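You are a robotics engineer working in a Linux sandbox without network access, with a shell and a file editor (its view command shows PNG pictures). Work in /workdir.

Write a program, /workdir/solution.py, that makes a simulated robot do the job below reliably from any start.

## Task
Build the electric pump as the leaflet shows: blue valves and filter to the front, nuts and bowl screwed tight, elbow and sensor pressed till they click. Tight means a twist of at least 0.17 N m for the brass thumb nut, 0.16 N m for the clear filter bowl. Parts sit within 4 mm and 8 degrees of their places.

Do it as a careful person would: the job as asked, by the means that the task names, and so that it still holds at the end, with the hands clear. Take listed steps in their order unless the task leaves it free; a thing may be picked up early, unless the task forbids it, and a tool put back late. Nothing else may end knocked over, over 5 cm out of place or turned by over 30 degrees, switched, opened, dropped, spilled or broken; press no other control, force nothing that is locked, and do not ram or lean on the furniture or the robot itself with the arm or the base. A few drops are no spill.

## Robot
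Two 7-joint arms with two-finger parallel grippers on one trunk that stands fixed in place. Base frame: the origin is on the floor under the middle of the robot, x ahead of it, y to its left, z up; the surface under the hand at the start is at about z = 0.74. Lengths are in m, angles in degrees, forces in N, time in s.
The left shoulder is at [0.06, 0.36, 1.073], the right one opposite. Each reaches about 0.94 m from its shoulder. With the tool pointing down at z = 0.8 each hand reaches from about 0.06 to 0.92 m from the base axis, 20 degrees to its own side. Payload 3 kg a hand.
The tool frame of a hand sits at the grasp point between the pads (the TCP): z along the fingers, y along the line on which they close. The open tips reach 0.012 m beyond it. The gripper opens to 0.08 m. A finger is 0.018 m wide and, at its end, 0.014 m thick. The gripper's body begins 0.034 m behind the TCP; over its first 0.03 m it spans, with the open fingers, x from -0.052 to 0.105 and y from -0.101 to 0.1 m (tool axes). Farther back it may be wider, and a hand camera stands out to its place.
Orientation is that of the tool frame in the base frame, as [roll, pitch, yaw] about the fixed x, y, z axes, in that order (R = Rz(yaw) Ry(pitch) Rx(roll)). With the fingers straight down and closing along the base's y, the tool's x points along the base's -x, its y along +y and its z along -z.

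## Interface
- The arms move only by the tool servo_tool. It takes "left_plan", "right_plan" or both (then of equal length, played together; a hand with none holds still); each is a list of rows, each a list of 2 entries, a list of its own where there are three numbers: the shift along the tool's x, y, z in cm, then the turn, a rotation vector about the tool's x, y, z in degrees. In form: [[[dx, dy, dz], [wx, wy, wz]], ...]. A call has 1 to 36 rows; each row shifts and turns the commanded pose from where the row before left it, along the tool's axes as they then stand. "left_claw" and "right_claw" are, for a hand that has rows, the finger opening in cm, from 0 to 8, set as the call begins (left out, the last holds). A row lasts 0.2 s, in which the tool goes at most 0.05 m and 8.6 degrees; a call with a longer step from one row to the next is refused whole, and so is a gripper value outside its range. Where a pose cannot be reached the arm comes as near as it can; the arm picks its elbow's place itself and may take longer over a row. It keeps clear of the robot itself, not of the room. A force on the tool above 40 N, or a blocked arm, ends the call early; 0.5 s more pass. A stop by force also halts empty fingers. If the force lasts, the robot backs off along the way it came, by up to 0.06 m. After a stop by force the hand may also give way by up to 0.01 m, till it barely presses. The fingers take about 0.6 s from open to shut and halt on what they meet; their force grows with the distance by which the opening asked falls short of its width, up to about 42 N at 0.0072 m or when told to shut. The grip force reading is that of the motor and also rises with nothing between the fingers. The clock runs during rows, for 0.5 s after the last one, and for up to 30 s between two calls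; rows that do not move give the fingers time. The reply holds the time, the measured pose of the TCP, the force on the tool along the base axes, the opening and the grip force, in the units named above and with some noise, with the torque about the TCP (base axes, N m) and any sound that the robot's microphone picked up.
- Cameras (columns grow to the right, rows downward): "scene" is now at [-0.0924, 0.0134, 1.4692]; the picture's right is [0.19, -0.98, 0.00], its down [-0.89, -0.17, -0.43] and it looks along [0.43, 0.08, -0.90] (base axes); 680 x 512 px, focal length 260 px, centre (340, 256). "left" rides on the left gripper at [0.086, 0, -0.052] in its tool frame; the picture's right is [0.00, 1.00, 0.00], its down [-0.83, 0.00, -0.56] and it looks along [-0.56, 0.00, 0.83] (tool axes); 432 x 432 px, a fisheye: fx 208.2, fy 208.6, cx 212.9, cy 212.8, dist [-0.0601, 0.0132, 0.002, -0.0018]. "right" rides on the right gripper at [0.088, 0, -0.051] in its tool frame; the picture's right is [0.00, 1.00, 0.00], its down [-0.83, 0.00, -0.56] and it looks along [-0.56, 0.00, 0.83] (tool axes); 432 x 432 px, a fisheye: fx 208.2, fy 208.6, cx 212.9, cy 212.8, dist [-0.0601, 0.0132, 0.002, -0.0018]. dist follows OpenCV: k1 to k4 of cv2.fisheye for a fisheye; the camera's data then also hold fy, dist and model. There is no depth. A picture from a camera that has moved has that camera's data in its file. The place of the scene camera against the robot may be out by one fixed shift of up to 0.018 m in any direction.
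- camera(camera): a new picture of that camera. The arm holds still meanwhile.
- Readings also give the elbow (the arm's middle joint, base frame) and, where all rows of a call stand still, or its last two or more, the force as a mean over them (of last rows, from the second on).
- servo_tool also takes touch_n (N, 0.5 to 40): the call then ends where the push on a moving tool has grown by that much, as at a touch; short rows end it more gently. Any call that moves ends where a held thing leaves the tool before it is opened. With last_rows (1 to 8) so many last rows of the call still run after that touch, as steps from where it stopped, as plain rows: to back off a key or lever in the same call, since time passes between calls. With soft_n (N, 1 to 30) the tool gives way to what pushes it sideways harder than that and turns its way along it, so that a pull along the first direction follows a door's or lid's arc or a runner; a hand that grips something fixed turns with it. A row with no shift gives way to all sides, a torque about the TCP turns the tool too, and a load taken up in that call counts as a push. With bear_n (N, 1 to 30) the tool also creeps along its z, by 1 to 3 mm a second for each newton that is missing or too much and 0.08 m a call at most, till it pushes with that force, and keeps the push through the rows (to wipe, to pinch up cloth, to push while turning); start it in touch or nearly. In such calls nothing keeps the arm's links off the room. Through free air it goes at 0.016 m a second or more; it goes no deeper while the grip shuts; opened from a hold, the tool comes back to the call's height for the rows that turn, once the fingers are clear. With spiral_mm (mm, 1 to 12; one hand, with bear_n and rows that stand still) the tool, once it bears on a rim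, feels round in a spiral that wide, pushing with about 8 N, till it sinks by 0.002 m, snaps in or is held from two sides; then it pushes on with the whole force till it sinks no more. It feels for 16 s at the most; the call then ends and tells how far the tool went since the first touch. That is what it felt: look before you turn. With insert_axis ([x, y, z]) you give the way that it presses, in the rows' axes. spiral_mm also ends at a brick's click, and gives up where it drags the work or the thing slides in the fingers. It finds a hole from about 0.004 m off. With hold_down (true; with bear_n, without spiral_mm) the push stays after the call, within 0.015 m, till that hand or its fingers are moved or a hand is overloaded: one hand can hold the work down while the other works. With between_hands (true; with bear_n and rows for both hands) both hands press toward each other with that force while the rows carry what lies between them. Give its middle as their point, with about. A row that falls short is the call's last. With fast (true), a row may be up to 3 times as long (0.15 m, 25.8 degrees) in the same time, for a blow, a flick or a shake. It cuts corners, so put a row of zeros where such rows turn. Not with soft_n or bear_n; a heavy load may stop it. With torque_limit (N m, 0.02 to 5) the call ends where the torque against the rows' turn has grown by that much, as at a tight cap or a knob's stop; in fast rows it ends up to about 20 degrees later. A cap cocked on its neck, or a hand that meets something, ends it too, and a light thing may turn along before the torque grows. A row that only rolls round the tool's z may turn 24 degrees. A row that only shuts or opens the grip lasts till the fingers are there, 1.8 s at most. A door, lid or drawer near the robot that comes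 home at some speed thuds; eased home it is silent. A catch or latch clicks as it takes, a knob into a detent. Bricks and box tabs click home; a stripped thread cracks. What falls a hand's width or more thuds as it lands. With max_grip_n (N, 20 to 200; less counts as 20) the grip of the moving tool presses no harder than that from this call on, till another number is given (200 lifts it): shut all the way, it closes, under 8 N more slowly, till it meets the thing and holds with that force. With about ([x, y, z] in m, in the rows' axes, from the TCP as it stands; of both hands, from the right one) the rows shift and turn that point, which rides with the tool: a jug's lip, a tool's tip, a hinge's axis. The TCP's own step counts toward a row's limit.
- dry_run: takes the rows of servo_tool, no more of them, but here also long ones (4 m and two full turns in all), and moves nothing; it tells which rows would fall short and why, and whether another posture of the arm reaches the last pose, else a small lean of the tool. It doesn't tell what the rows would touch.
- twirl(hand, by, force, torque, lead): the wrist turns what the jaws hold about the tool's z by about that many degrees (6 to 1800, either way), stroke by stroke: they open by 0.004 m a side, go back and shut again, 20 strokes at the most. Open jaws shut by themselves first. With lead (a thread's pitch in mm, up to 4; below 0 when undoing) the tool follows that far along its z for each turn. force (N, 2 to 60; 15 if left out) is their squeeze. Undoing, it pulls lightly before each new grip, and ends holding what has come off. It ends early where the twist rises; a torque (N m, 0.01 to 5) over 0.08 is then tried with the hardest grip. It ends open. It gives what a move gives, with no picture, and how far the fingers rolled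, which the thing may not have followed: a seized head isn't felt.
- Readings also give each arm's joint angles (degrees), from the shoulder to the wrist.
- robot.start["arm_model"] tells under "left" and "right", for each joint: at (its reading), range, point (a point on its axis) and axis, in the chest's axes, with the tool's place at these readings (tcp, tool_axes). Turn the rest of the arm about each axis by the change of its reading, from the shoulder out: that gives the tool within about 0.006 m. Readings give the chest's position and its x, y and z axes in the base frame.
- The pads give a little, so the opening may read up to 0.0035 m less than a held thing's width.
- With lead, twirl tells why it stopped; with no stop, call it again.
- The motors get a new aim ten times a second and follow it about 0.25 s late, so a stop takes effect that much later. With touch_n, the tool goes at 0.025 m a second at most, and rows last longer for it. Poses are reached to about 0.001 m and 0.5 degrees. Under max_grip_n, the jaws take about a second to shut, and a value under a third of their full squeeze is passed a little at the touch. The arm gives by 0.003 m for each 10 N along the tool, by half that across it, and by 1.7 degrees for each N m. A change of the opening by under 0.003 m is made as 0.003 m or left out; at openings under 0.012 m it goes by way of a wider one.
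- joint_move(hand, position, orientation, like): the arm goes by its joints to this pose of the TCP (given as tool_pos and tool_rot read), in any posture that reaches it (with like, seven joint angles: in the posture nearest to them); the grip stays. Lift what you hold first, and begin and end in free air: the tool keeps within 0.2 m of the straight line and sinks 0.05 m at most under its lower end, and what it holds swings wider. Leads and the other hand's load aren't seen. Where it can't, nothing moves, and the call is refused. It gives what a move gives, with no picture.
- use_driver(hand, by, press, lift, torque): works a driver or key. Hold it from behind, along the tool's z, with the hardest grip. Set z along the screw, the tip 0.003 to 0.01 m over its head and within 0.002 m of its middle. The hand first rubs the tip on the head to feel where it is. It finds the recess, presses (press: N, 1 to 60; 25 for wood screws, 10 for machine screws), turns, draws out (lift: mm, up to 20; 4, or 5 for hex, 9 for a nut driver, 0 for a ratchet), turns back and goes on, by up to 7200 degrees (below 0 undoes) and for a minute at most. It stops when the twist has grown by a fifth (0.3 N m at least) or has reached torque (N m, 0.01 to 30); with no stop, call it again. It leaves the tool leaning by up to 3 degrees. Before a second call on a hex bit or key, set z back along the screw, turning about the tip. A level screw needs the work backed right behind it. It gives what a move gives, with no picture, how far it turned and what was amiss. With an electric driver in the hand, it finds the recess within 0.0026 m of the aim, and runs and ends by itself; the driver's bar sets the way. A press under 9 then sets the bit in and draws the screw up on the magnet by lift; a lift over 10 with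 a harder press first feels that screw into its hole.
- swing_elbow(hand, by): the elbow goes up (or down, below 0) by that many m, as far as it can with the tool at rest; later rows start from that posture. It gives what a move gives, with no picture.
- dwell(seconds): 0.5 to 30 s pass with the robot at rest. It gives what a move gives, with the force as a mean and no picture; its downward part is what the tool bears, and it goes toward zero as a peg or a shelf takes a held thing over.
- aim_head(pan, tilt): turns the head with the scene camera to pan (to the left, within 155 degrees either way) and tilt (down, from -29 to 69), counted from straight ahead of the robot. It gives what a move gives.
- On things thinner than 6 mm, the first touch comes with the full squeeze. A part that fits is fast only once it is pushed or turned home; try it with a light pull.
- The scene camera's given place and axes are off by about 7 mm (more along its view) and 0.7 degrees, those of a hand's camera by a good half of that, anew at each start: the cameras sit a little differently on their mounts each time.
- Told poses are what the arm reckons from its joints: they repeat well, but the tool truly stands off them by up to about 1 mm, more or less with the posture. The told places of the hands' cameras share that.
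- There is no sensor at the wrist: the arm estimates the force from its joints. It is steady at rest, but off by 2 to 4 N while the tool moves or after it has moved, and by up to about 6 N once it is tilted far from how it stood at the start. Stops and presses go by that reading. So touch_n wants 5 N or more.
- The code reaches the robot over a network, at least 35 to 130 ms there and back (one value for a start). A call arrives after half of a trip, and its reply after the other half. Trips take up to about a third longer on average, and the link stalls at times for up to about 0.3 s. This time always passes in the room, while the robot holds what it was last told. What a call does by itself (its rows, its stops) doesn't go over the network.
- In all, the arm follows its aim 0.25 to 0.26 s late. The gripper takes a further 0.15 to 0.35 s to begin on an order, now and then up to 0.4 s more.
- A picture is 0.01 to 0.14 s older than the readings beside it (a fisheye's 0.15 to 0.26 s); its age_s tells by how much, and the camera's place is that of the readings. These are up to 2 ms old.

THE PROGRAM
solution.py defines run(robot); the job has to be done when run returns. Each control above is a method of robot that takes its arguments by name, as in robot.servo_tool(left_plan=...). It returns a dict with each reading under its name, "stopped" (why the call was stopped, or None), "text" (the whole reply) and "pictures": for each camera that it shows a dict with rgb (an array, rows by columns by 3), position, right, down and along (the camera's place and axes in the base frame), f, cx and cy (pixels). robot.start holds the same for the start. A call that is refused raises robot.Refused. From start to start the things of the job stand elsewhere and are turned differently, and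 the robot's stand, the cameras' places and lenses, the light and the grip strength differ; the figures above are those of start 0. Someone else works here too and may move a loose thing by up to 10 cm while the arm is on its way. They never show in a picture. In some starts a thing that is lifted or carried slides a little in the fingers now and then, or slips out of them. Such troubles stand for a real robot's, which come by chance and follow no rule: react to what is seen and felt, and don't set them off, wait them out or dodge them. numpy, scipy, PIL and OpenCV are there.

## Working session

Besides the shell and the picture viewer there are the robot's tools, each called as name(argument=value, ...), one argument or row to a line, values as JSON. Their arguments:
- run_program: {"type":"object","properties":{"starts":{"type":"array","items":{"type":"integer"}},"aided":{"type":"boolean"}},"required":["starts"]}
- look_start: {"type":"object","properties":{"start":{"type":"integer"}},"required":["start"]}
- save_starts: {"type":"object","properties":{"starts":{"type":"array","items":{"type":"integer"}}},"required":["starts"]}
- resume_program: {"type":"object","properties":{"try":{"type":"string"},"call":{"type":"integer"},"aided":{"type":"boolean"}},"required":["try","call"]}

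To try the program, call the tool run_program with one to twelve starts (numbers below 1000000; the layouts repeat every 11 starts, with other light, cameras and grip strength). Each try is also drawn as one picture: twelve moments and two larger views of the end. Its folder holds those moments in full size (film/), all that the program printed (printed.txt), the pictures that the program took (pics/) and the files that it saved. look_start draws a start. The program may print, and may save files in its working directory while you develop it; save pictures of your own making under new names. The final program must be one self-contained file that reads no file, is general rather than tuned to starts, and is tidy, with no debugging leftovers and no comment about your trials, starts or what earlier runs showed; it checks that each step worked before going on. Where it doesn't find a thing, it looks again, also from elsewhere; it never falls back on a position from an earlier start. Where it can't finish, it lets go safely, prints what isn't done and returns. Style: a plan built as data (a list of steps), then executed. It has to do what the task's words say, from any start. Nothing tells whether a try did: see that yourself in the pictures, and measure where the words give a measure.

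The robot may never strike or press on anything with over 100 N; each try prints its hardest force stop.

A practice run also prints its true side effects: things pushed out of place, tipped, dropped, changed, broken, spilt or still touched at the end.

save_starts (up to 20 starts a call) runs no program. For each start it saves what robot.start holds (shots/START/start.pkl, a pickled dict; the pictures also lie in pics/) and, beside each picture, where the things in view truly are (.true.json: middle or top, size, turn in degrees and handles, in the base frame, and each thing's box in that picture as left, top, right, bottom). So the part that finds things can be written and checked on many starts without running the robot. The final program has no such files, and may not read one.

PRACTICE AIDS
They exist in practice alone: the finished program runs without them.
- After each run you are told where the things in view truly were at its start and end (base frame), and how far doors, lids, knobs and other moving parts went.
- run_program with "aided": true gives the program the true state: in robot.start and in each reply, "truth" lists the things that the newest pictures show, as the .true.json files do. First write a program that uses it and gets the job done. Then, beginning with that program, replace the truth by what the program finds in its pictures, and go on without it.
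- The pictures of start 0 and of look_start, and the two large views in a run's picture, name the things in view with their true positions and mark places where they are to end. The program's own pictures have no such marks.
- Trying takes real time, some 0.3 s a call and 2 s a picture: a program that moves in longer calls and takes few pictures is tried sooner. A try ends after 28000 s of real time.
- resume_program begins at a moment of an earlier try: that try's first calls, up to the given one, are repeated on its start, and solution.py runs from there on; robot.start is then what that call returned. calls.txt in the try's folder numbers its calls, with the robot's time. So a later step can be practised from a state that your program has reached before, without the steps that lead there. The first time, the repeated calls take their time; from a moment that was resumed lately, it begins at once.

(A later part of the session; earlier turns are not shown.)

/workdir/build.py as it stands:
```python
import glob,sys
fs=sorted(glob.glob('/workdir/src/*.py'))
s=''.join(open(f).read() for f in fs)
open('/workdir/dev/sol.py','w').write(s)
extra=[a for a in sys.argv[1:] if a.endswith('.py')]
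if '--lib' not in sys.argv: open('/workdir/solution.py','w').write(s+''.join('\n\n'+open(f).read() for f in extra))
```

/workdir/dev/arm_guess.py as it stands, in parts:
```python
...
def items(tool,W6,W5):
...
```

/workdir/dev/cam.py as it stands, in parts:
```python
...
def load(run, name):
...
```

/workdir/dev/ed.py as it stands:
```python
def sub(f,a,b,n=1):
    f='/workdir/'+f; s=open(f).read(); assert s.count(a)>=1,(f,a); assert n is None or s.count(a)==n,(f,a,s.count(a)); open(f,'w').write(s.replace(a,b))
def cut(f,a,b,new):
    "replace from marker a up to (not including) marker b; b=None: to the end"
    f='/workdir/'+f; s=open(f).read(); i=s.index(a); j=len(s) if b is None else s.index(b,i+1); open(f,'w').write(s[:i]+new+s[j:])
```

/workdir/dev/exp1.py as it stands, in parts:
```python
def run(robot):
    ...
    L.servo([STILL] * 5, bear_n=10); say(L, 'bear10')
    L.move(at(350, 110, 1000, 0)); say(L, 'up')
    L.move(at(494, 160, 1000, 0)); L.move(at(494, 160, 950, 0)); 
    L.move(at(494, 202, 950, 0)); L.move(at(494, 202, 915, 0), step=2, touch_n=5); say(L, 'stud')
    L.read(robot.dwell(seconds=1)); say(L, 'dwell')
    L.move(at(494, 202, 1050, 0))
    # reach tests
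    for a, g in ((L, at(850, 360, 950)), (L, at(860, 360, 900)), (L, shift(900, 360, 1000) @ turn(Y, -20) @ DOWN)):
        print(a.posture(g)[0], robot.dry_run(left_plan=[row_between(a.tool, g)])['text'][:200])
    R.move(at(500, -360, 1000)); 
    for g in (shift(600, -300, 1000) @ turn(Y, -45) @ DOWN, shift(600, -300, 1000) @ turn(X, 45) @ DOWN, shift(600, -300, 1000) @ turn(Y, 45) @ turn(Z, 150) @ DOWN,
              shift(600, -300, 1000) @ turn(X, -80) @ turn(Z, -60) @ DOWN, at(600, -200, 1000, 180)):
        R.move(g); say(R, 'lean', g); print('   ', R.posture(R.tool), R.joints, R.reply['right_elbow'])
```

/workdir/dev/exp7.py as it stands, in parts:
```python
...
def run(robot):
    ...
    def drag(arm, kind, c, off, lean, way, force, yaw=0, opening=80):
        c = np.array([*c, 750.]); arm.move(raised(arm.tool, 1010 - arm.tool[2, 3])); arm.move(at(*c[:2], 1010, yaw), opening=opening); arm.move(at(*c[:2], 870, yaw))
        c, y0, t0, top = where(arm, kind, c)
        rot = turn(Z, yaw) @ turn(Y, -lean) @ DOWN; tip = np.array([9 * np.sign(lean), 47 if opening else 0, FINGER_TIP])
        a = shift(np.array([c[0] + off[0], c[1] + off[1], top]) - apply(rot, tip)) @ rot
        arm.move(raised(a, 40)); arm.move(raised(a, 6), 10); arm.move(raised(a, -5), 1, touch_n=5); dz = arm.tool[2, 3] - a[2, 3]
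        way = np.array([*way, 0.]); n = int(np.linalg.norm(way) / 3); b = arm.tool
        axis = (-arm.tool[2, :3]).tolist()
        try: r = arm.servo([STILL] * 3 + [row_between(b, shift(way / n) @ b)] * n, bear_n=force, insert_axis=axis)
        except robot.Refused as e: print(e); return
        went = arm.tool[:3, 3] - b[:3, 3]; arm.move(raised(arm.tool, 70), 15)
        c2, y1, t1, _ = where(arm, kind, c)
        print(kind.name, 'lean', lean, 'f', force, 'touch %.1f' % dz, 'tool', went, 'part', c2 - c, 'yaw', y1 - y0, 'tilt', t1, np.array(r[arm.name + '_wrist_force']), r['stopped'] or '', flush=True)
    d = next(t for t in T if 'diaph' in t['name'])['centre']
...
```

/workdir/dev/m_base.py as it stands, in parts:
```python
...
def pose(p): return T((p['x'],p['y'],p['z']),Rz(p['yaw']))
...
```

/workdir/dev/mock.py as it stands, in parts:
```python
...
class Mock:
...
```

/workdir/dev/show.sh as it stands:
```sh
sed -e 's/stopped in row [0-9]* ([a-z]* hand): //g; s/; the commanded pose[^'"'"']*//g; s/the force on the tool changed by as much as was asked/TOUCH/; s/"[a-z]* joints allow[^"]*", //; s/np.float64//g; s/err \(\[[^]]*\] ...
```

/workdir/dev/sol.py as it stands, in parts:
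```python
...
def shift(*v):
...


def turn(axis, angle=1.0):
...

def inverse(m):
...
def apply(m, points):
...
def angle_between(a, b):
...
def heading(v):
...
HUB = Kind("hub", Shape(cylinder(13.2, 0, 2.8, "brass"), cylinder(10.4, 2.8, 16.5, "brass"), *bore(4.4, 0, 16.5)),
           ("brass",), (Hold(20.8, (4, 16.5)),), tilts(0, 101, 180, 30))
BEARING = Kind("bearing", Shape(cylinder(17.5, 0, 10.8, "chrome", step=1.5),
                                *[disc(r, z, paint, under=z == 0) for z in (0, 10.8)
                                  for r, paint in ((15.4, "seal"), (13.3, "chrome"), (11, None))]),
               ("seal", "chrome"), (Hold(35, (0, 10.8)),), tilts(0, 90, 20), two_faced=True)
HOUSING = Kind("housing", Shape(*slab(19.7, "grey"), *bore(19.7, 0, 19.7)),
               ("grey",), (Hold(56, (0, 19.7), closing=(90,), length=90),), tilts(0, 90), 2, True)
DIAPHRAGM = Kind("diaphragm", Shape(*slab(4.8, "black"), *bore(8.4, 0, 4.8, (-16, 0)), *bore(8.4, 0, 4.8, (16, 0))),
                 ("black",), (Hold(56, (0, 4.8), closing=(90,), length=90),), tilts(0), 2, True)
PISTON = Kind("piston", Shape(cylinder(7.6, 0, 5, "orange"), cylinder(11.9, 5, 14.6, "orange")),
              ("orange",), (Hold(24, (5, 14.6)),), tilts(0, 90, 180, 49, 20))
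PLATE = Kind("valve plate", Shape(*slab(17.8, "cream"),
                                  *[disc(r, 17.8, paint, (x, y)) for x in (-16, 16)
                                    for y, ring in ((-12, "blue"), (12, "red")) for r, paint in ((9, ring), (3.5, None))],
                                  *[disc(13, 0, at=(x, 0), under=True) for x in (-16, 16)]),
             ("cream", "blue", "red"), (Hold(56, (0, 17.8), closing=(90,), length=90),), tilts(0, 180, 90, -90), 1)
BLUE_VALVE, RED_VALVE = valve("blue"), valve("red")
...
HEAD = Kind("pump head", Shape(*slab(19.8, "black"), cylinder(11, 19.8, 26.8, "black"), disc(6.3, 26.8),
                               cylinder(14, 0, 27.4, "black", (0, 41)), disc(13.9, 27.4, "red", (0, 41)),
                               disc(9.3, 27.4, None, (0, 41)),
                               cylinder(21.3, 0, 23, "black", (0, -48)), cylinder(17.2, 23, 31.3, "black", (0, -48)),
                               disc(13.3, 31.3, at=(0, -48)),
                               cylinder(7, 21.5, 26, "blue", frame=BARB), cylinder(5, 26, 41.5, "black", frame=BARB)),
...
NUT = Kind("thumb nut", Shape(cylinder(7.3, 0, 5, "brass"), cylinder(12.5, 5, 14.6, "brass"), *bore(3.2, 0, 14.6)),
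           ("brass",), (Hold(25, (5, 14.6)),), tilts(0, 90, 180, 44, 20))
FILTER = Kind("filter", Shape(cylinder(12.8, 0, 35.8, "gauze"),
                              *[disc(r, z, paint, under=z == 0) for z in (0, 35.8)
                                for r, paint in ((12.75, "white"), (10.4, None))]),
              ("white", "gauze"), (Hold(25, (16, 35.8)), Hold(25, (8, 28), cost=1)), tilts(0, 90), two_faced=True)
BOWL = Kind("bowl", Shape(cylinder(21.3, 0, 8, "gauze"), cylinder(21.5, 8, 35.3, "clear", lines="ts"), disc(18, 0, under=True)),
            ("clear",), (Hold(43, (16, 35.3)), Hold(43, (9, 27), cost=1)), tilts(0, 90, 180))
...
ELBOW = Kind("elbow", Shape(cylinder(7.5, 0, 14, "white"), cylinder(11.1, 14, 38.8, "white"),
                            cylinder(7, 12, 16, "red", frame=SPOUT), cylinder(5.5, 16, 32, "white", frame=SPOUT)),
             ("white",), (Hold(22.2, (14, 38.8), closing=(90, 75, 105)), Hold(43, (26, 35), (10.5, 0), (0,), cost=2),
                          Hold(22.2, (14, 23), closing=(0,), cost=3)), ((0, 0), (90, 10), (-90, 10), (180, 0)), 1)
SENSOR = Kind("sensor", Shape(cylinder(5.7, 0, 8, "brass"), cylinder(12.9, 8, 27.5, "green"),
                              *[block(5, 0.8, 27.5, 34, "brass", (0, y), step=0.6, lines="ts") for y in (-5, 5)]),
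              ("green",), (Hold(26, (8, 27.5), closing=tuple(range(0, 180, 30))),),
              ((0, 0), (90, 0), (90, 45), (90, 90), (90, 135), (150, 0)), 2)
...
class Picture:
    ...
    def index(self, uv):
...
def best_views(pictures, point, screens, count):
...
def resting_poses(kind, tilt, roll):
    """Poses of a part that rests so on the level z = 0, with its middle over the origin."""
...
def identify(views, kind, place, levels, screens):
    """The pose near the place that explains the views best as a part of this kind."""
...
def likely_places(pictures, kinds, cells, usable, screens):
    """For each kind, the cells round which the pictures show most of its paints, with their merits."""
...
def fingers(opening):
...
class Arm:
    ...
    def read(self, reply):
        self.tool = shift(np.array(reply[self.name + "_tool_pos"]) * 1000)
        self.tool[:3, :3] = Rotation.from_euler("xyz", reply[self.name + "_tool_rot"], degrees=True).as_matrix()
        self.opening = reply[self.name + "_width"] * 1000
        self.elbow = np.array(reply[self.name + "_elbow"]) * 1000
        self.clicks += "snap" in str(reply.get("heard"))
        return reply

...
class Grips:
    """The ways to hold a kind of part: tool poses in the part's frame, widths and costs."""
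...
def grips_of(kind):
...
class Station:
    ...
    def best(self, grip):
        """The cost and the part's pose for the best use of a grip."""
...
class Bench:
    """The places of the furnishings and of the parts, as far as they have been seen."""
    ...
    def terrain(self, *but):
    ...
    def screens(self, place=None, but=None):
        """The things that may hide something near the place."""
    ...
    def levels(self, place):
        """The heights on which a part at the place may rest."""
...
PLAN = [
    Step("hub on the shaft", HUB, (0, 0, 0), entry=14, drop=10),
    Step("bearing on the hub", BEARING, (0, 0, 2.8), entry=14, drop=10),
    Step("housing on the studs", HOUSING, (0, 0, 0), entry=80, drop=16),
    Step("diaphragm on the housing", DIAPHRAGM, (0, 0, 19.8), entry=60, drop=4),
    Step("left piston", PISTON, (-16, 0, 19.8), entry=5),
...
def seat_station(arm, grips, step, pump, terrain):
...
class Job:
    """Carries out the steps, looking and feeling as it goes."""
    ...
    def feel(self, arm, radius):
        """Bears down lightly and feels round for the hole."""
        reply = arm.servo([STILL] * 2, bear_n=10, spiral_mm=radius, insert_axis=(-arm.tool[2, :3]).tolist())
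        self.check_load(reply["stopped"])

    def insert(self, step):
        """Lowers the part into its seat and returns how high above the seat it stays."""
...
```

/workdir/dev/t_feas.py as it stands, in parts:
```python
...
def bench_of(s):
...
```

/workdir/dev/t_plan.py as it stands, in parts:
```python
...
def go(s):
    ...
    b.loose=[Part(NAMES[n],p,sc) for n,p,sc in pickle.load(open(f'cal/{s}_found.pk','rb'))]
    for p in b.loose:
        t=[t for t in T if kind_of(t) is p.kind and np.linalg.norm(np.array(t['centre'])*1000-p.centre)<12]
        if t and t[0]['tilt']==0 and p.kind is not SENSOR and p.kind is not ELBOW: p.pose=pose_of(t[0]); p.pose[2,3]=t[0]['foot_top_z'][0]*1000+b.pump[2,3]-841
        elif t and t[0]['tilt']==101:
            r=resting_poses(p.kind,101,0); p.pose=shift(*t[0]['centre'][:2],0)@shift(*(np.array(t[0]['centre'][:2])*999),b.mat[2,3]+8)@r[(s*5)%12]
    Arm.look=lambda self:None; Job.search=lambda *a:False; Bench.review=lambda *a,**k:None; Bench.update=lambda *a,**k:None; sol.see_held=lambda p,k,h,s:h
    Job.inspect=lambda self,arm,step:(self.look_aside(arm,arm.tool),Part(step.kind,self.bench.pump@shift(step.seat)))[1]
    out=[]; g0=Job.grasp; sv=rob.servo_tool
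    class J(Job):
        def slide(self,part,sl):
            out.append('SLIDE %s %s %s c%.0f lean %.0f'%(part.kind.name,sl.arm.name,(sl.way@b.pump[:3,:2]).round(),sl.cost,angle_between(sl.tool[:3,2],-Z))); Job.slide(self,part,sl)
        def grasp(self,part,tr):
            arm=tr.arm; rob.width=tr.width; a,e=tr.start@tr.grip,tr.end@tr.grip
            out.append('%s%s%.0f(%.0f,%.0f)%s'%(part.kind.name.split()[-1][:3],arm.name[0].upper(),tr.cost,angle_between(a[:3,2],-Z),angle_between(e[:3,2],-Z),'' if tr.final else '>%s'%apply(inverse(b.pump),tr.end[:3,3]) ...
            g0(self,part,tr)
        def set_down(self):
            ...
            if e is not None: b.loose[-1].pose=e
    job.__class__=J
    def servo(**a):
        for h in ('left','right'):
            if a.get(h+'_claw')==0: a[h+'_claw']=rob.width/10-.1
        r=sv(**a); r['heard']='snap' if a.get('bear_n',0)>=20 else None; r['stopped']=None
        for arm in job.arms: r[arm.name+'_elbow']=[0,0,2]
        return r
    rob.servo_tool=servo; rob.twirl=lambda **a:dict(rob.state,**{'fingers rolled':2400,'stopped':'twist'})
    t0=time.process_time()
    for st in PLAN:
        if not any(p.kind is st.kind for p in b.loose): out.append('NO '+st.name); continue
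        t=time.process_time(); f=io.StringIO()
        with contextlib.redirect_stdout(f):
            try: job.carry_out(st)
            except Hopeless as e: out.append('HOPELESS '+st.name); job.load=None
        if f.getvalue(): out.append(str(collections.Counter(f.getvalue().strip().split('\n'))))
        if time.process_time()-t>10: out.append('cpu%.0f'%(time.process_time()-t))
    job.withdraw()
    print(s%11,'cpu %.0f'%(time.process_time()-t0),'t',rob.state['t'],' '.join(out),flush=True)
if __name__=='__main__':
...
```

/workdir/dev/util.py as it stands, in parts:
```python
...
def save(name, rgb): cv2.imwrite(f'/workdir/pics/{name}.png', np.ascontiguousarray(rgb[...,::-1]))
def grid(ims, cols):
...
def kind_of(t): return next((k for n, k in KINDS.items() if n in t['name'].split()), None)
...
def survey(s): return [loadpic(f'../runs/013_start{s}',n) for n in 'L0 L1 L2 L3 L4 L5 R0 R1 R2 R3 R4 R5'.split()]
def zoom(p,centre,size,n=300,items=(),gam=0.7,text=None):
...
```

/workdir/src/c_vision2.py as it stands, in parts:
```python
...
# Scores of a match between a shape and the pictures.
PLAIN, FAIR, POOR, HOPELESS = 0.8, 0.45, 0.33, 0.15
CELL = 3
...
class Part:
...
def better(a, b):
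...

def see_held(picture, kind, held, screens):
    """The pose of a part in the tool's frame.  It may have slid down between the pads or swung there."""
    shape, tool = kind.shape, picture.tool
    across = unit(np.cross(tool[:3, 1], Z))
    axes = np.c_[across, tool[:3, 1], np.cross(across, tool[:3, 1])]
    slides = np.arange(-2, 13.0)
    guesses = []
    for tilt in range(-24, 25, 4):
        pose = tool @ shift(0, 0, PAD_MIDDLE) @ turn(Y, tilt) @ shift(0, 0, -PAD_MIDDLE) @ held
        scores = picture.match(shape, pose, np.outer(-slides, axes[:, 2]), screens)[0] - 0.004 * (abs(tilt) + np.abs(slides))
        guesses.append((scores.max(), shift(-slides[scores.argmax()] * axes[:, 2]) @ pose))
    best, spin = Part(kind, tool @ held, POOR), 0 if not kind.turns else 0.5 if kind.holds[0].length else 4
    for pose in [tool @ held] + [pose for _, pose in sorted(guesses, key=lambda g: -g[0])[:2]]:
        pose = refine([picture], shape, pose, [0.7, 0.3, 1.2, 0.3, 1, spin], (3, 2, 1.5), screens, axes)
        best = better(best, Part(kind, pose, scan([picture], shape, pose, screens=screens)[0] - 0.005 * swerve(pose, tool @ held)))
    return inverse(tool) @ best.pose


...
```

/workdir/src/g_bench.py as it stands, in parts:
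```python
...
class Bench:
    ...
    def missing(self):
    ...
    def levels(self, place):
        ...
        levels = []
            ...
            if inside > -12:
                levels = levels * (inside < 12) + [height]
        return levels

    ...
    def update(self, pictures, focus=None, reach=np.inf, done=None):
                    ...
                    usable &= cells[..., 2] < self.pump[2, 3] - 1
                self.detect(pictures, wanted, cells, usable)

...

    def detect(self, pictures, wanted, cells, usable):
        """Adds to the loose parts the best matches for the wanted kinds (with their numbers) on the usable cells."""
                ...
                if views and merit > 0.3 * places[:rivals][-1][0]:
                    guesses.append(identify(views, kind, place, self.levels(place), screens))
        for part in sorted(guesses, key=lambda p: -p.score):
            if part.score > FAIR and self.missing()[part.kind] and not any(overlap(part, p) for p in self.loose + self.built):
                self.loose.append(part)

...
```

```bash
cd /workdir; export OMP_NUM_THREADS=1 OPENBLAS_NUM_THREADS=1; python3 - <<'EOF'
import sys; sys.path.insert(0,'/workdir/dev')
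from ed import *
sub('src/g_bench.py','levels = levels * (inside < 12) + [height]','levels = [*levels, height] if inside < 12 else [height]')
EOF
python3 build.py --lib; df -h /workdir | tail -1; du -sh runs; ls runs/016_start7/pics | head -8; cat runs/016_start7/pics/$(ls runs/016_start7/pics | grep json | tail -1) | head -c 900; echo; grep camera runs/016_start7/calls.txt | head -3; cd dev; python3 -c "
import pickle
print(pickle.load(open('../runs/013_start313/T.pkl','rb'))[:3])"; time python3 t_det.py
```

```text
/dev/vda        252G  2.4G   79G   3% /
776M	runs
000_left.json
000_left.png
000_right.json
000_right.png
000_scene.json
000_scene.png
006_left.json
006_left.png
{"position": [0.4939, -0.0654, 0.9106], "right": [-0.0009, 0.9994, -0.0349], "down": [0.8179, 0.0208, 0.575], "along": [0.5754, -0.0281, -0.8174], "f": 208.2, "cx": 212.9, "cy": 212.8, "fy": 208.6, "dist": [-0.0601, 0.0132, 0.002, -0.0018], "model": "fisheye", "age_s": 0.217}
5 6.5 s camera
12 26.2 s camera
16 30.2 s camera
[{'name': 'brass drive hub', 'centre': [0.597, -0.302, 0.754], 'size': [0.027, 0.027, 0.017], 'yaw': 171.0, 'tilt': 33, 'foot_top_z': [0.738, 0.77]}, {'name': 'steel bearing', 'centre': [0.761, -0.016, 0.752], 'size': [0.035, 0.035, 0.011], 'yaw': -113.0, 'tilt': 24, 'foot_top_z': [0.738, 0.767]}, {'name': 'grey drive housing', 'centre': [0.668, 0.323, 0.75], 'size': [0.104, 0.056, 0.02], 'yaw': -69.0, 'tilt': 0, 'foot_top_z': [0.74, 0.76]}]
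0 cpu 32 missing [] ['piston e4 tilt 0/0 s0.85', 'blue valve e3 tilt 0/101 s0.67', 'sensor=white hose elbow e52 tilt 0/90 s0.64', 'elbow e4 tilt 90/90 s0.50']
1 cpu 38 missing [] ['filter e4 tilt 0/0 s0.75', 'sensor e5 tilt 0/0 s0.67']
2 cpu 37 missing [] ['sensor e5 tilt 0/0 s0.64']
3 cpu 33 missing [] ['piston e3 tilt 0/13 s0.67', 'blue valve e3 tilt 0/101 s0.66']
4 cpu 38 missing [] ['valve plate e33 tilt 0/0 s0.46']
5 cpu 37 missing ['bearing'] ['hub e2 tilt 30/33 s0.70', 'filter e5 tilt 0/0 s0.64', 'sensor e5 tilt 0/0 s0.63']
6 cpu 45 missing [] ['sensor e4 tilt 0/0 s0.67', 'red valve e2 tilt 57/101 s0.65']
7 cpu 44 missing [] ['filter e5 tilt 0/0 s0.67', 'sensor=white hose elbow e65 tilt 0/0 s0.62']
9 cpu 35 missing [] ['piston e3 tilt 20/0 s0.69', 'red valve e3 tilt 0/101 s0.67', 'sensor=white hose elbow e66 tilt 0/0 s0.66']
8 cpu 41 missing [] ['bearing e6 tilt 20/0 s0.72', 'red valve e2 tilt 0/101 s0.67', 'sensor=brass thumb nut e67 tilt 0/0 s0.65', 'elbow=red outlet valve e72 tilt 90/0 s0.45']
10 cpu 40 missing [] ['diaphragm e4 tilt 0/0 s0.85', 'piston e6 tilt 0/0 s0.79', 'sensor e5 tilt 0/0 s0.63', 'filter e6 tilt 0/0 s0.61']
real	3m49.636s
user	7m0.419s
sys	0m0.428s
```

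```bash
cd /workdir/dev; export OMP_NUM_THREADS=1 OPENBLAS_NUM_THREADS=1; cat > t_dbg.py <<'EOF'
from util import *
ims=[]
for s,kind in ((313,BEARING),(312,PLATE)):
    cal=pickle.load(open(f'cal/{s}.pk','rb')); T=[t for t in pickle.load(open(f'../runs/013_start{s}/T.pkl','rb')) if kind_of(t) is kind]
    b=Bench(cal['pump'],cal['mat'],[st.kind for st in PLAN]); b.leaflets=cal['leaf']; P=survey(s); c=np.array(T[0]['centre'])*1000
    cells,usable=b.cells(); usable&=cells[...,2]<b.pump[2,3]-1
    pl=likely_places(P,[kind],cells,usable,b.screens())[kind]
    print(apply(inverse(b.pump),c),[(round(m,2),np.linalg.norm((p-c)[:2]).round()) for m,p in pl[:8]],b.levels(c))
    sc=b.screens(c); v=best_views(P,c+Z*8,sc,4); q=identify(v,kind,c,b.levels(c),sc); print(q.score,q.centre-c,angle_between(q.pose[:3,2],Z))
    ims+=[zoom(p,c,160,300,[q.thing]) for p in v]
save('touch',grid(ims,4))
EOF
python3 t_dbg.py
```

```text
[125.34  67.02 -88.75] [(np.float32(0.49), np.float64(4.0)), (np.float32(0.33), np.float64(353.0)), (np.float32(0.26), np.float64(301.0)), (np.float32(0.26), np.float64(526.0)), (np.float32(0.25), np.float64(538.0)), (np.float32(0.25), np.float64(363.0)), (np.float32(0.24), np.float64(211.0)), (np.float32(0.24), np.float64(543.0))] [np.float64(739.7468622870305), np.float64(747.7468622870305)]
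0.44974141358888536 [ 0.78 -1.79 -1.21] 20.0
[-131.07  -25.43  -92.02] [(np.float32(0.48), np.float64(36.0)), (np.float32(0.21), np.float64(186.0)), (np.float32(0.12), np.float64(185.0)), (np.float32(0.11), np.float64(486.0)), (np.float32(0.11), np.float64(364.0)), (np.float32(0.1), np.float64(433.0)), (np.float32(0.08), np.float64(278.0)), (np.float32(0.07), np.float64(234.0))] [np.float64(740.0230479823756)]
0.8898560313084711 [ 0.36 -1.43 -0.08] 0.0
```

View /workdir/pics/touch.png

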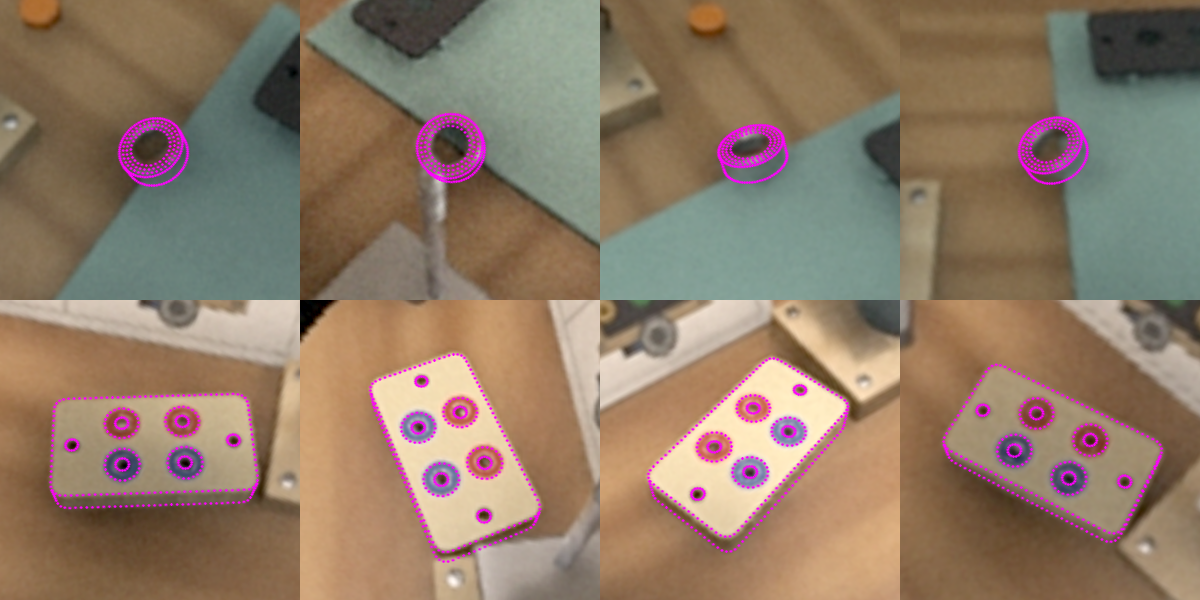

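```bash
cd /workdir; export OMP_NUM_THREADS=1 OPENBLAS_NUM_THREADS=1; python3 - <<'EOF'
import sys; sys.path.insert(0,'/workdir/dev')
from ed import *
sub('src/c_vision2.py','PLAIN, FAIR, POOR, HOPELESS = 0.8, 0.45, 0.33, 0.15','PLAIN, FAIR, FAINT, POOR, HOPELESS = 0.8, 0.45, 0.38, 0.33, 0.15')
sub('src/g_bench.py','self.detect(pictures, wanted, cells, usable)','self.detect(pictures, wanted, cells, usable, FAINT if reach > 300 else FAIR)')
sub('src/g_bench.py','def detect(self, pictures, wanted, cells, usable):','def detect(self, pictures, wanted, cells, usable, least):')
sub('src/g_bench.py','part.score > FAIR and self.missing()','part.score > least and self.missing()')
sub('src/g_bench.py','''                    guesses.append(identify(views, kind, place, self.levels(place), screens))
''','''                    part = identify(views, kind, place, self.levels(place), screens)
                    if POOR < part.score < PLAIN and np.linalg.norm((part.centre - place)[:2]) > 0.3 * kind.shape.radius + 3:
                        part = better(part, identify(views, kind, part.centre, self.levels(part.centre), screens))
                    guesses.append(part)
''')
EOF
cat > dev/hook.py <<'EOF'
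# ---- development hook: logging against the truth
import pickle, time, traceback, os
np.set_printoptions(precision=1, suppress=True, linewidth=200)
KINDS = {'hub': HUB, 'bearing': BEARING, 'housing': HOUSING, 'diaphragm': DIAPHRAGM, 'piston': PISTON, 'plate': PLATE, 'blue': BLUE_VALVE, 'red': RED_VALVE,
         'head': HEAD, 'nut': NUT, 'gauze': FILTER, 'bowl': BOWL, 'elbow': ELBOW, 'sensor': SENSOR}
NAMES = {k.name: k for k in KINDS.values()}
def kind_of(t): return next((k for n, k in KINDS.items() if n in t['name'].split()), None)
class G: n = 0; t = 0; truth = []; seen = []; job = None; meta = {}
def log(*a):
    with open('log.txt', 'a') as f: print(f'{G.n} {G.t:.0f}s', *a, file=f)
class Spy:
    def __init__(s, r): s.r = r; s.start = r.start; s.Refused = r.Refused
    def __getattr__(s, name):
        def call(**a):
            try: rep = getattr(s.r, name)(**a)
            except s.Refused as e: log('REFUSED', name, e); raise
            G.n += 1; G.t = rep.get('t', G.t)
            if name == 'camera':
                G.truth = [t for t in rep.get('truth', []) if kind_of(t)]
                G.seen = [u for u in G.seen if not any(t['name'] == u['name'] and np.linalg.norm(np.subtract(t['centre'], u['centre'])) < .01 for t in G.truth)] + G.truth
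            else:
                h = a.get('hand') or ('left' if 'left_plan' in a else 'right'); st = rep.get('stopped'); extra = [k + ' ' + str(v)[:70] for k, v in rep.items() if 'reach' in k]
                if st or rep.get('heard') or extra or name != 'servo_tool' or 'bear_n' in a:
                    log('   ', name[:5], {k: v for k, v in a.items() if k in ('bear_n', 'spiral_mm', 'by')} or '', 'z %.1f' % (rep[h + '_tool_pos'][2] * 1000), 'w %.1f' % (rep[h + '_width'] * 1000), np.array(rep[h + '_wrist_force']),
                        (st or '').split('hand): ')[-1].replace('the force on the tool changed by as much as was asked', 'TOUCH').split('; the commanded')[0][:80], rep.get('heard') or '', rep.get('fingers rolled', ''), *extra)
            return rep
        return call
def err(part, pool=None):
    ts = [t for t in (G.truth if pool is None else pool) if kind_of(t) is part.kind]
    if not ts: return '(no truth)'
    t = min(ts, key=lambda t: np.linalg.norm(np.array(t['centre']) * 1000 - part.centre)); tilt = angle_between(part.pose[:3, 2], Z)
    yaw = ' yaw %.0f' % ((heading(part.pose[:3, 0]) - t['yaw'] + 180 / part.kind.turns) % (360 / part.kind.turns) - 180 / part.kind.turns) if part.kind.turns else ''
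    return f"e{part.centre - np.array(t['centre']) * 1000} tilt {tilt:.0f}/{t['tilt']}{yaw}"
def wrap(owner, name):
    def deco(f):
        old = getattr(owner, name) if owner else globals()[name]
        new = lambda *a, **k: f(old, *a, **k)
        setattr(owner, name, new) if owner else globals().__setitem__(name, new)
    return deco
def pack(job):
    b = job.bench
    return dict(pump=b.pump, mat=b.mat, leaf=b.leaflets, loose=[(p.kind.name, p.pose, p.score) for p in b.loose], built=[(p.kind.name, p.pose, p.score) for p in b.built],
                eyes={a.name: (a.eye.fix, a.eye.cast) for a in job.arms})
def keep(tag, **more): pickle.dump(dict(pack(G.job), **more), open(f's{G.n:04d}_{tag}.pk', 'wb'))
def inp(p): return apply(inverse(G.job.bench.pump), p)[:2].round()
@wrap(Arm, 'look')
def _(old, arm):
    p = old(arm); p.n = G.n; G.meta[G.n] = dict(hand=arm.name, tool=arm.tool, opening=arm.opening, truth=G.truth); pickle.dump(G.meta, open('meta.pk', 'wb')); return p
@wrap(Job, 'survey')
def _(old, job):
    old(job); log('survey pump', job.bench.pump[:3, 3], '%.1f' % heading(job.bench.pump[:3, 0]), 'missing', [k.name for k in job.bench.missing()], 'cpu %.0f' % time.process_time())
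    for p in job.bench.loose:
        if p.score < .55: log('   ', p.kind.name, '%.2f' % p.score, err(p, G.seen))
@wrap(Job, 'carry_out')
def _(old, job, step):
    keep('step'); log('==', step.name, 'cpu %.0f' % time.process_time()); old(job, step)
@wrap(None, 'choose')
def _(old, bench, arms, step):
    keep('choose'); part, m = old(bench, arms, step); lean = lambda t: round(angle_between(t[:3, 2], -Z))
    if isinstance(m, Slide): log('slide', part.kind.name, inp(part.centre), m.arm.name, 'c%.0f' % m.cost, m.way @ bench.pump[:3, :2], lean(m.tool))
    elif m: log('take', part.kind.name, inp(part.centre), m.arm.name, 'c%.0f' % m.cost, lean(m.start @ m.grip), lean(m.end @ m.grip), '' if m.final else f'to {inp(m.end[:3, 3])}')
    return part, m
@wrap(Bench, 'review')
def _(old, bench, pictures, part, closely=False):
    if closely: keep('review', pics=[p.n for p in pictures], part=bench.loose.index(part))
    c = part.centre; old(bench, pictures, part, closely)
    if closely or part not in bench.loose: log('  saw' if part in bench.loose else '  LOST', part.kind.name, '%.2f' % part.score, 'moved %.0f' % np.linalg.norm(part.centre - c), err(part))
@wrap(Bench, 'detect')
def _(old, bench, *a):
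    before = list(bench.loose); old(bench, *a)
    if before and len(before) + len(bench.built) > 4:
        for p in bench.loose:
            if p not in before: log('  FOUND', p.kind.name, inp(p.centre), '%.2f' % p.score, err(p, G.seen))
@wrap(None, 'see_held')
def _(old, picture, kind, held, screens):
    keep('held', pics=[picture.n], kind=kind.name, held=held); new = old(picture, kind, held, screens)
    log('  held w%.1f' % picture.opening, 'before', err(Part(kind, picture.tool @ held)), 'after', err(Part(kind, picture.tool @ new))); return new
@wrap(Job, 'insert')
def _(old, job, step):
    h = old(job, step); log('  in %.1f' % h); return h
@wrap(Job, 'inspect')
def _(old, job, arm, step):
    p = old(job, arm, step); keep('inspect', step=PLAN.index(step)); log('  inspect %.2f' % p.score, p.centre - apply(job.bench.pump @ shift(step.seat), p.kind.shape.centre), err(p)); return p
@wrap(Job, 'search')
def _(old, job, kind): log('SEARCH', kind.name); return old(job, kind)
_init = Job.__init__
def init(job, robot): _init(job, robot); G.job = job
Job.__init__ = init
_print = print
def print(*a, **k):
    _print(*a, **k)
    if 'file' not in k: log('!!', *a)
_run = run
def run(robot):
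    import resource
    try: _run(Spy(robot))
    except Exception: log(traceback.format_exc()); raise
    finally: log('end cpu %.0f' % time.process_time(), 'mem', resource.getrusage(0).ru_maxrss // 1024)
EOF
python3 build.py dev/hook.py; cd dev; timeout 570 python3 t_plan.py 0 8 5 9
```

```text
8 cpu 100 t 918.8 hubR3(0,0) beaR6(0,0) cpu15 houR8(10,10) diaR5(10,10) pisR5(0,0) pisR7(20,20) plaR3(0,0) valR4(0,0) valL5(0,0) valL4(0,0) valR61(1,1)>[   8. -109.] valR58(1,1)>[   8. -109.] valR58(1,1)>[   8. -109.] valR58(1,1)>[   8. -109.] valR58(1,1)>[   8. -109.] valR58(1,1)>[   8. -109.] valR58(1,1)>[   8. -109.] valR58(1,1)>[   8. -109.] valR58(1,1)>[   8. -109.] valR58(1,1)>[   8. -109.] valR58(1,1)>[   8. -109.] valR58(1,1)>[   8. -109.] HOPELESS right red valve cpu13 heaL4(10,10) nutL5(0,0) nutL6(0,0) filL1(0,0) bowL1(0,0) elbL23(31,60)>[214.   0.] elbL2(0,0) senL4(0,0)
0 cpu 163 t 776.1 hubR3(0,0) beaR6(0,0) cpu25 SLIDE housing right [ -4. -20.] c6 lean 1 houL13(20,20) cpu35 diaR5(10,10) pisL5(0,0) pisR20(40,40)>[   4. -116.] pisR5(0,0) plaR5(0,0) valL4(0,0) valL17(11,90) valL4(0,0) valR5(10,10) heaL3(10,10) nutL5(0,0) nutL5(0,0) filL1(0,0) bowL1(0,0) senL15(30,30)>[ -80. -116.] elbL22(31,60)>[214.   0.] elbL1(0,0) cpu42 senR6(20,20)
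5 cpu 128 t 718.3 hubR5(30,0) NO bearing on the hub houL9(10,10) SLIDE diaphragm right [ 15. -68.] c6 lean 2 diaR10(0,0) cpu23 pisL5(0,0) SLIDE piston right [50. -5.] c13 lean 17 pisR14(30,30) cpu28 plaR3(10,10) valL4(0,0) valL4(0,0) valL4(0,0) valR5(10,10) heaL2(0,0) nutR11(0,0)>[  64. -116.] nutL5(0,0) nutR5(0,0) filR1(0,0) bowR8(10,10)>[  64. -116.] bowR1(0,0) elbR4(20,20) senR4(10,10)/workdir/dev/sol.py:1042: UserWarning: Gimbal lock detected. Setting third angle to zero since it is not possible to uniquely determine all angles.
  return self.read(self.robot.servo_tool(**options))
multiprocessing.pool.RemoteTraceback: 
"""
Traceback (most recent call last):
  File "/workdir/dev/t_plan.py", line 41, in go
    try: job.carry_out(st)
         ~~~~~~~~~~~~~^^^^
  File "/workdir/dev/sol.py", line 1962, in carry_out
    self.set_down()
    ~~~~~~~~~~~~~^^
  File "/workdir/dev/t_plan.py", line 26, in set_down
    e=self.load.transfer.end if self.load.transfer else None; Job.set_down(self)
                                                              ~~~~~~~~~~~~^^^^^^
  File "/workdir/dev/sol.py", line 1859, in set_down
    load.transfer = load.transfer or self.find_rest()
                                     ~~~~~~~~~~~~~~^^
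  File "/workdir/dev/sol.py", line 1849, in find_rest
    cost, end = Station(load.arm, grips, np.vstack([likenesses(load.kind, p) for p in poses]), terrain).best(0)
                                         ~~~~~~~~~^^^^^^^^^^^^^^^^^^^^^^^^^^^^^^^^^^^^^^^^^^^
ValueError: need at least one array to concatenate
"""

The above exception was the direct cause of the following exception:

Traceback (most recent call last):
  File "/workdir/dev/t_plan.py", line 49, in <module>
    with mp.Pool(2,maxtasksperchild=1) as P: P.map(go,[308+int(a) for a in sys.argv[1:]] or range(308,319),1)
                                             ~~~~~^^^^^^^^^^^^^^^^^^^^^^^^^^^^^^^^^^^^^^^^^^^^^^^^^^^^^^^^^^^
ValueError: need at least one array to concatenate
```

```bash
cd /workdir/dev; export OMP_NUM_THREADS=1 OPENBLAS_NUM_THREADS=1; cat > t_dbg.py <<'EOF'
from t_feas import *
import sol, dataclasses
sol.STEEPEST=92
arms=Job(mock.Mock(0)).arms
g=grips_of(BLUE_VALVE); tilt=np.array([np.degrees(np.arctan2(-p[0,2],-p[2,2])) for p in g.poses]).round()
k=(np.abs(tilt)==90)
lying=shift(500,0,748)@resting_poses(BLUE_VALVE,101,0)[0]
low=np.array([apply(lying@turn(Z,s)@p,fingers(18))[:,2].min() if (lying@turn(Z,s)@p)[2,2]<-.9 else 0 for p in g.poses for s in (90,270)]).reshape(-1,2).max(1)
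k&=low>749
g=Grips(g.poses[k],g.widths[k],g.costs[k]); print([(p[:3,3].round(1).tolist(),c.round(1)) for p,c in zip(g.poses,g.costs)])
for s in (308,309,310,311,312,314,316):
  b=bench_of(s)
  for st in PLAN[:7]:
    q=next((p for p in b.loose if p.kind is st.kind),None)
    if q: b.loose.remove(q)
    b.built.append(Part(st.kind,b.pump@shift(st.seat)))
  out=[]; base=list(b.built)
  for full in (0,1):
   for st in PLAN[7:11]:
    b.built=base+[Part(o.kind,b.pump@shift(o.seat)) for o in PLAN[7:11] if full and o is not st]; ter=b.terrain(); r=[]
    for arm in arms:
        S=seat_station(arm,g,st,b.pump,ter); c,p,i=min(((*S.best(i),i) for i in range(len(g.costs))),key=lambda r:r[0])
        r.append('-' if p is None else '%.0f@%.0f'%(c,heading((p@g.poses[i])[:3,2])))
    out.append('/'.join(r))
   out.append('|')
  print(s%11,b.pump[:2,3].round(),*out)
EOF
python3 t_dbg.py
```

```text
[([-9.0, 0.0, 5.8], np.float64(2.8)), ([9.0, 0.0, 5.8], np.float64(2.8)), ([-10.5, 0.0, 5.8], np.float64(3.2)), ([10.5, 0.0, 5.8], np.float64(3.2)), ([-9.0, 0.0, 8.5], np.float64(1.8)), ([9.0, 0.0, 8.5], np.float64(1.8)), ([-10.5, 0.0, 8.5], np.float64(2.2)), ([10.5, 0.0, 8.5], np.float64(2.2)), ([-9.0, 0.0, 15.3], np.float64(1.7)), ([9.0, 0.0, 15.3], np.float64(1.7)), ([-10.5, 0.0, 15.3], np.float64(2.1)), ([10.5, 0.0, 15.3], np.float64(2.1)), ([-10.5, 0.0, 18.0], np.float64(2.8)), ([10.5, 0.0, 18.0], np.float64(2.8)), ([-10.5, 0.0, 19.4], np.float64(3.3)), ([10.5, 0.0, 19.4], np.float64(3.3))]
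0 [496. 160.] 12@20/11@-20 11@20/11@-10 -/- -/- | 13@20/11@-20 11@20/12@-10 -/- -/- |
1 [694. 209.] -/11@-10 13@30/11@-10 -/- -/- | -/11@-10 13@30/13@-10 -/- -/- |
2 [744. 110.] -/11@-20 12@30/11@-20 -/- -/- | -/11@-20 12@30/13@-20 -/- -/- |
3 [694. 110.] -/11@-20 12@30/11@-20 -/- -/- | -/11@-20 12@30/13@-20 -/- -/- |
4 [645. 159.] -/11@-20 12@30/11@-20 -/- -/- | -/11@-20 12@30/13@-20 -/- -/- |
6 [595. 160.] -/11@-20 11@30/11@-10 -/- -/- | -/11@-20 11@30/13@-10 -/- -/- |
8 [445. 209.] -/11@-20 11@20/11@-0 -/- -/- | -/11@-20 11@20/12@-0 -/- -/- |
```

```bash
cd /workdir; ls; wc -l src/*.py
```

```text
build.py
dev
pics
runs
shots
solution.py
src
src_v1
start0
   248 src/a_geometry.py
   156 src/b_models.py
   259 src/c_vision.py
   169 src/c_vision2.py
   117 src/d_room.py
   145 src/e_arm.py
   190 src/f_grasp.py
   128 src/g_bench.py
   152 src/h_plan.py
   429 src/i_job.py
  1993 total
```

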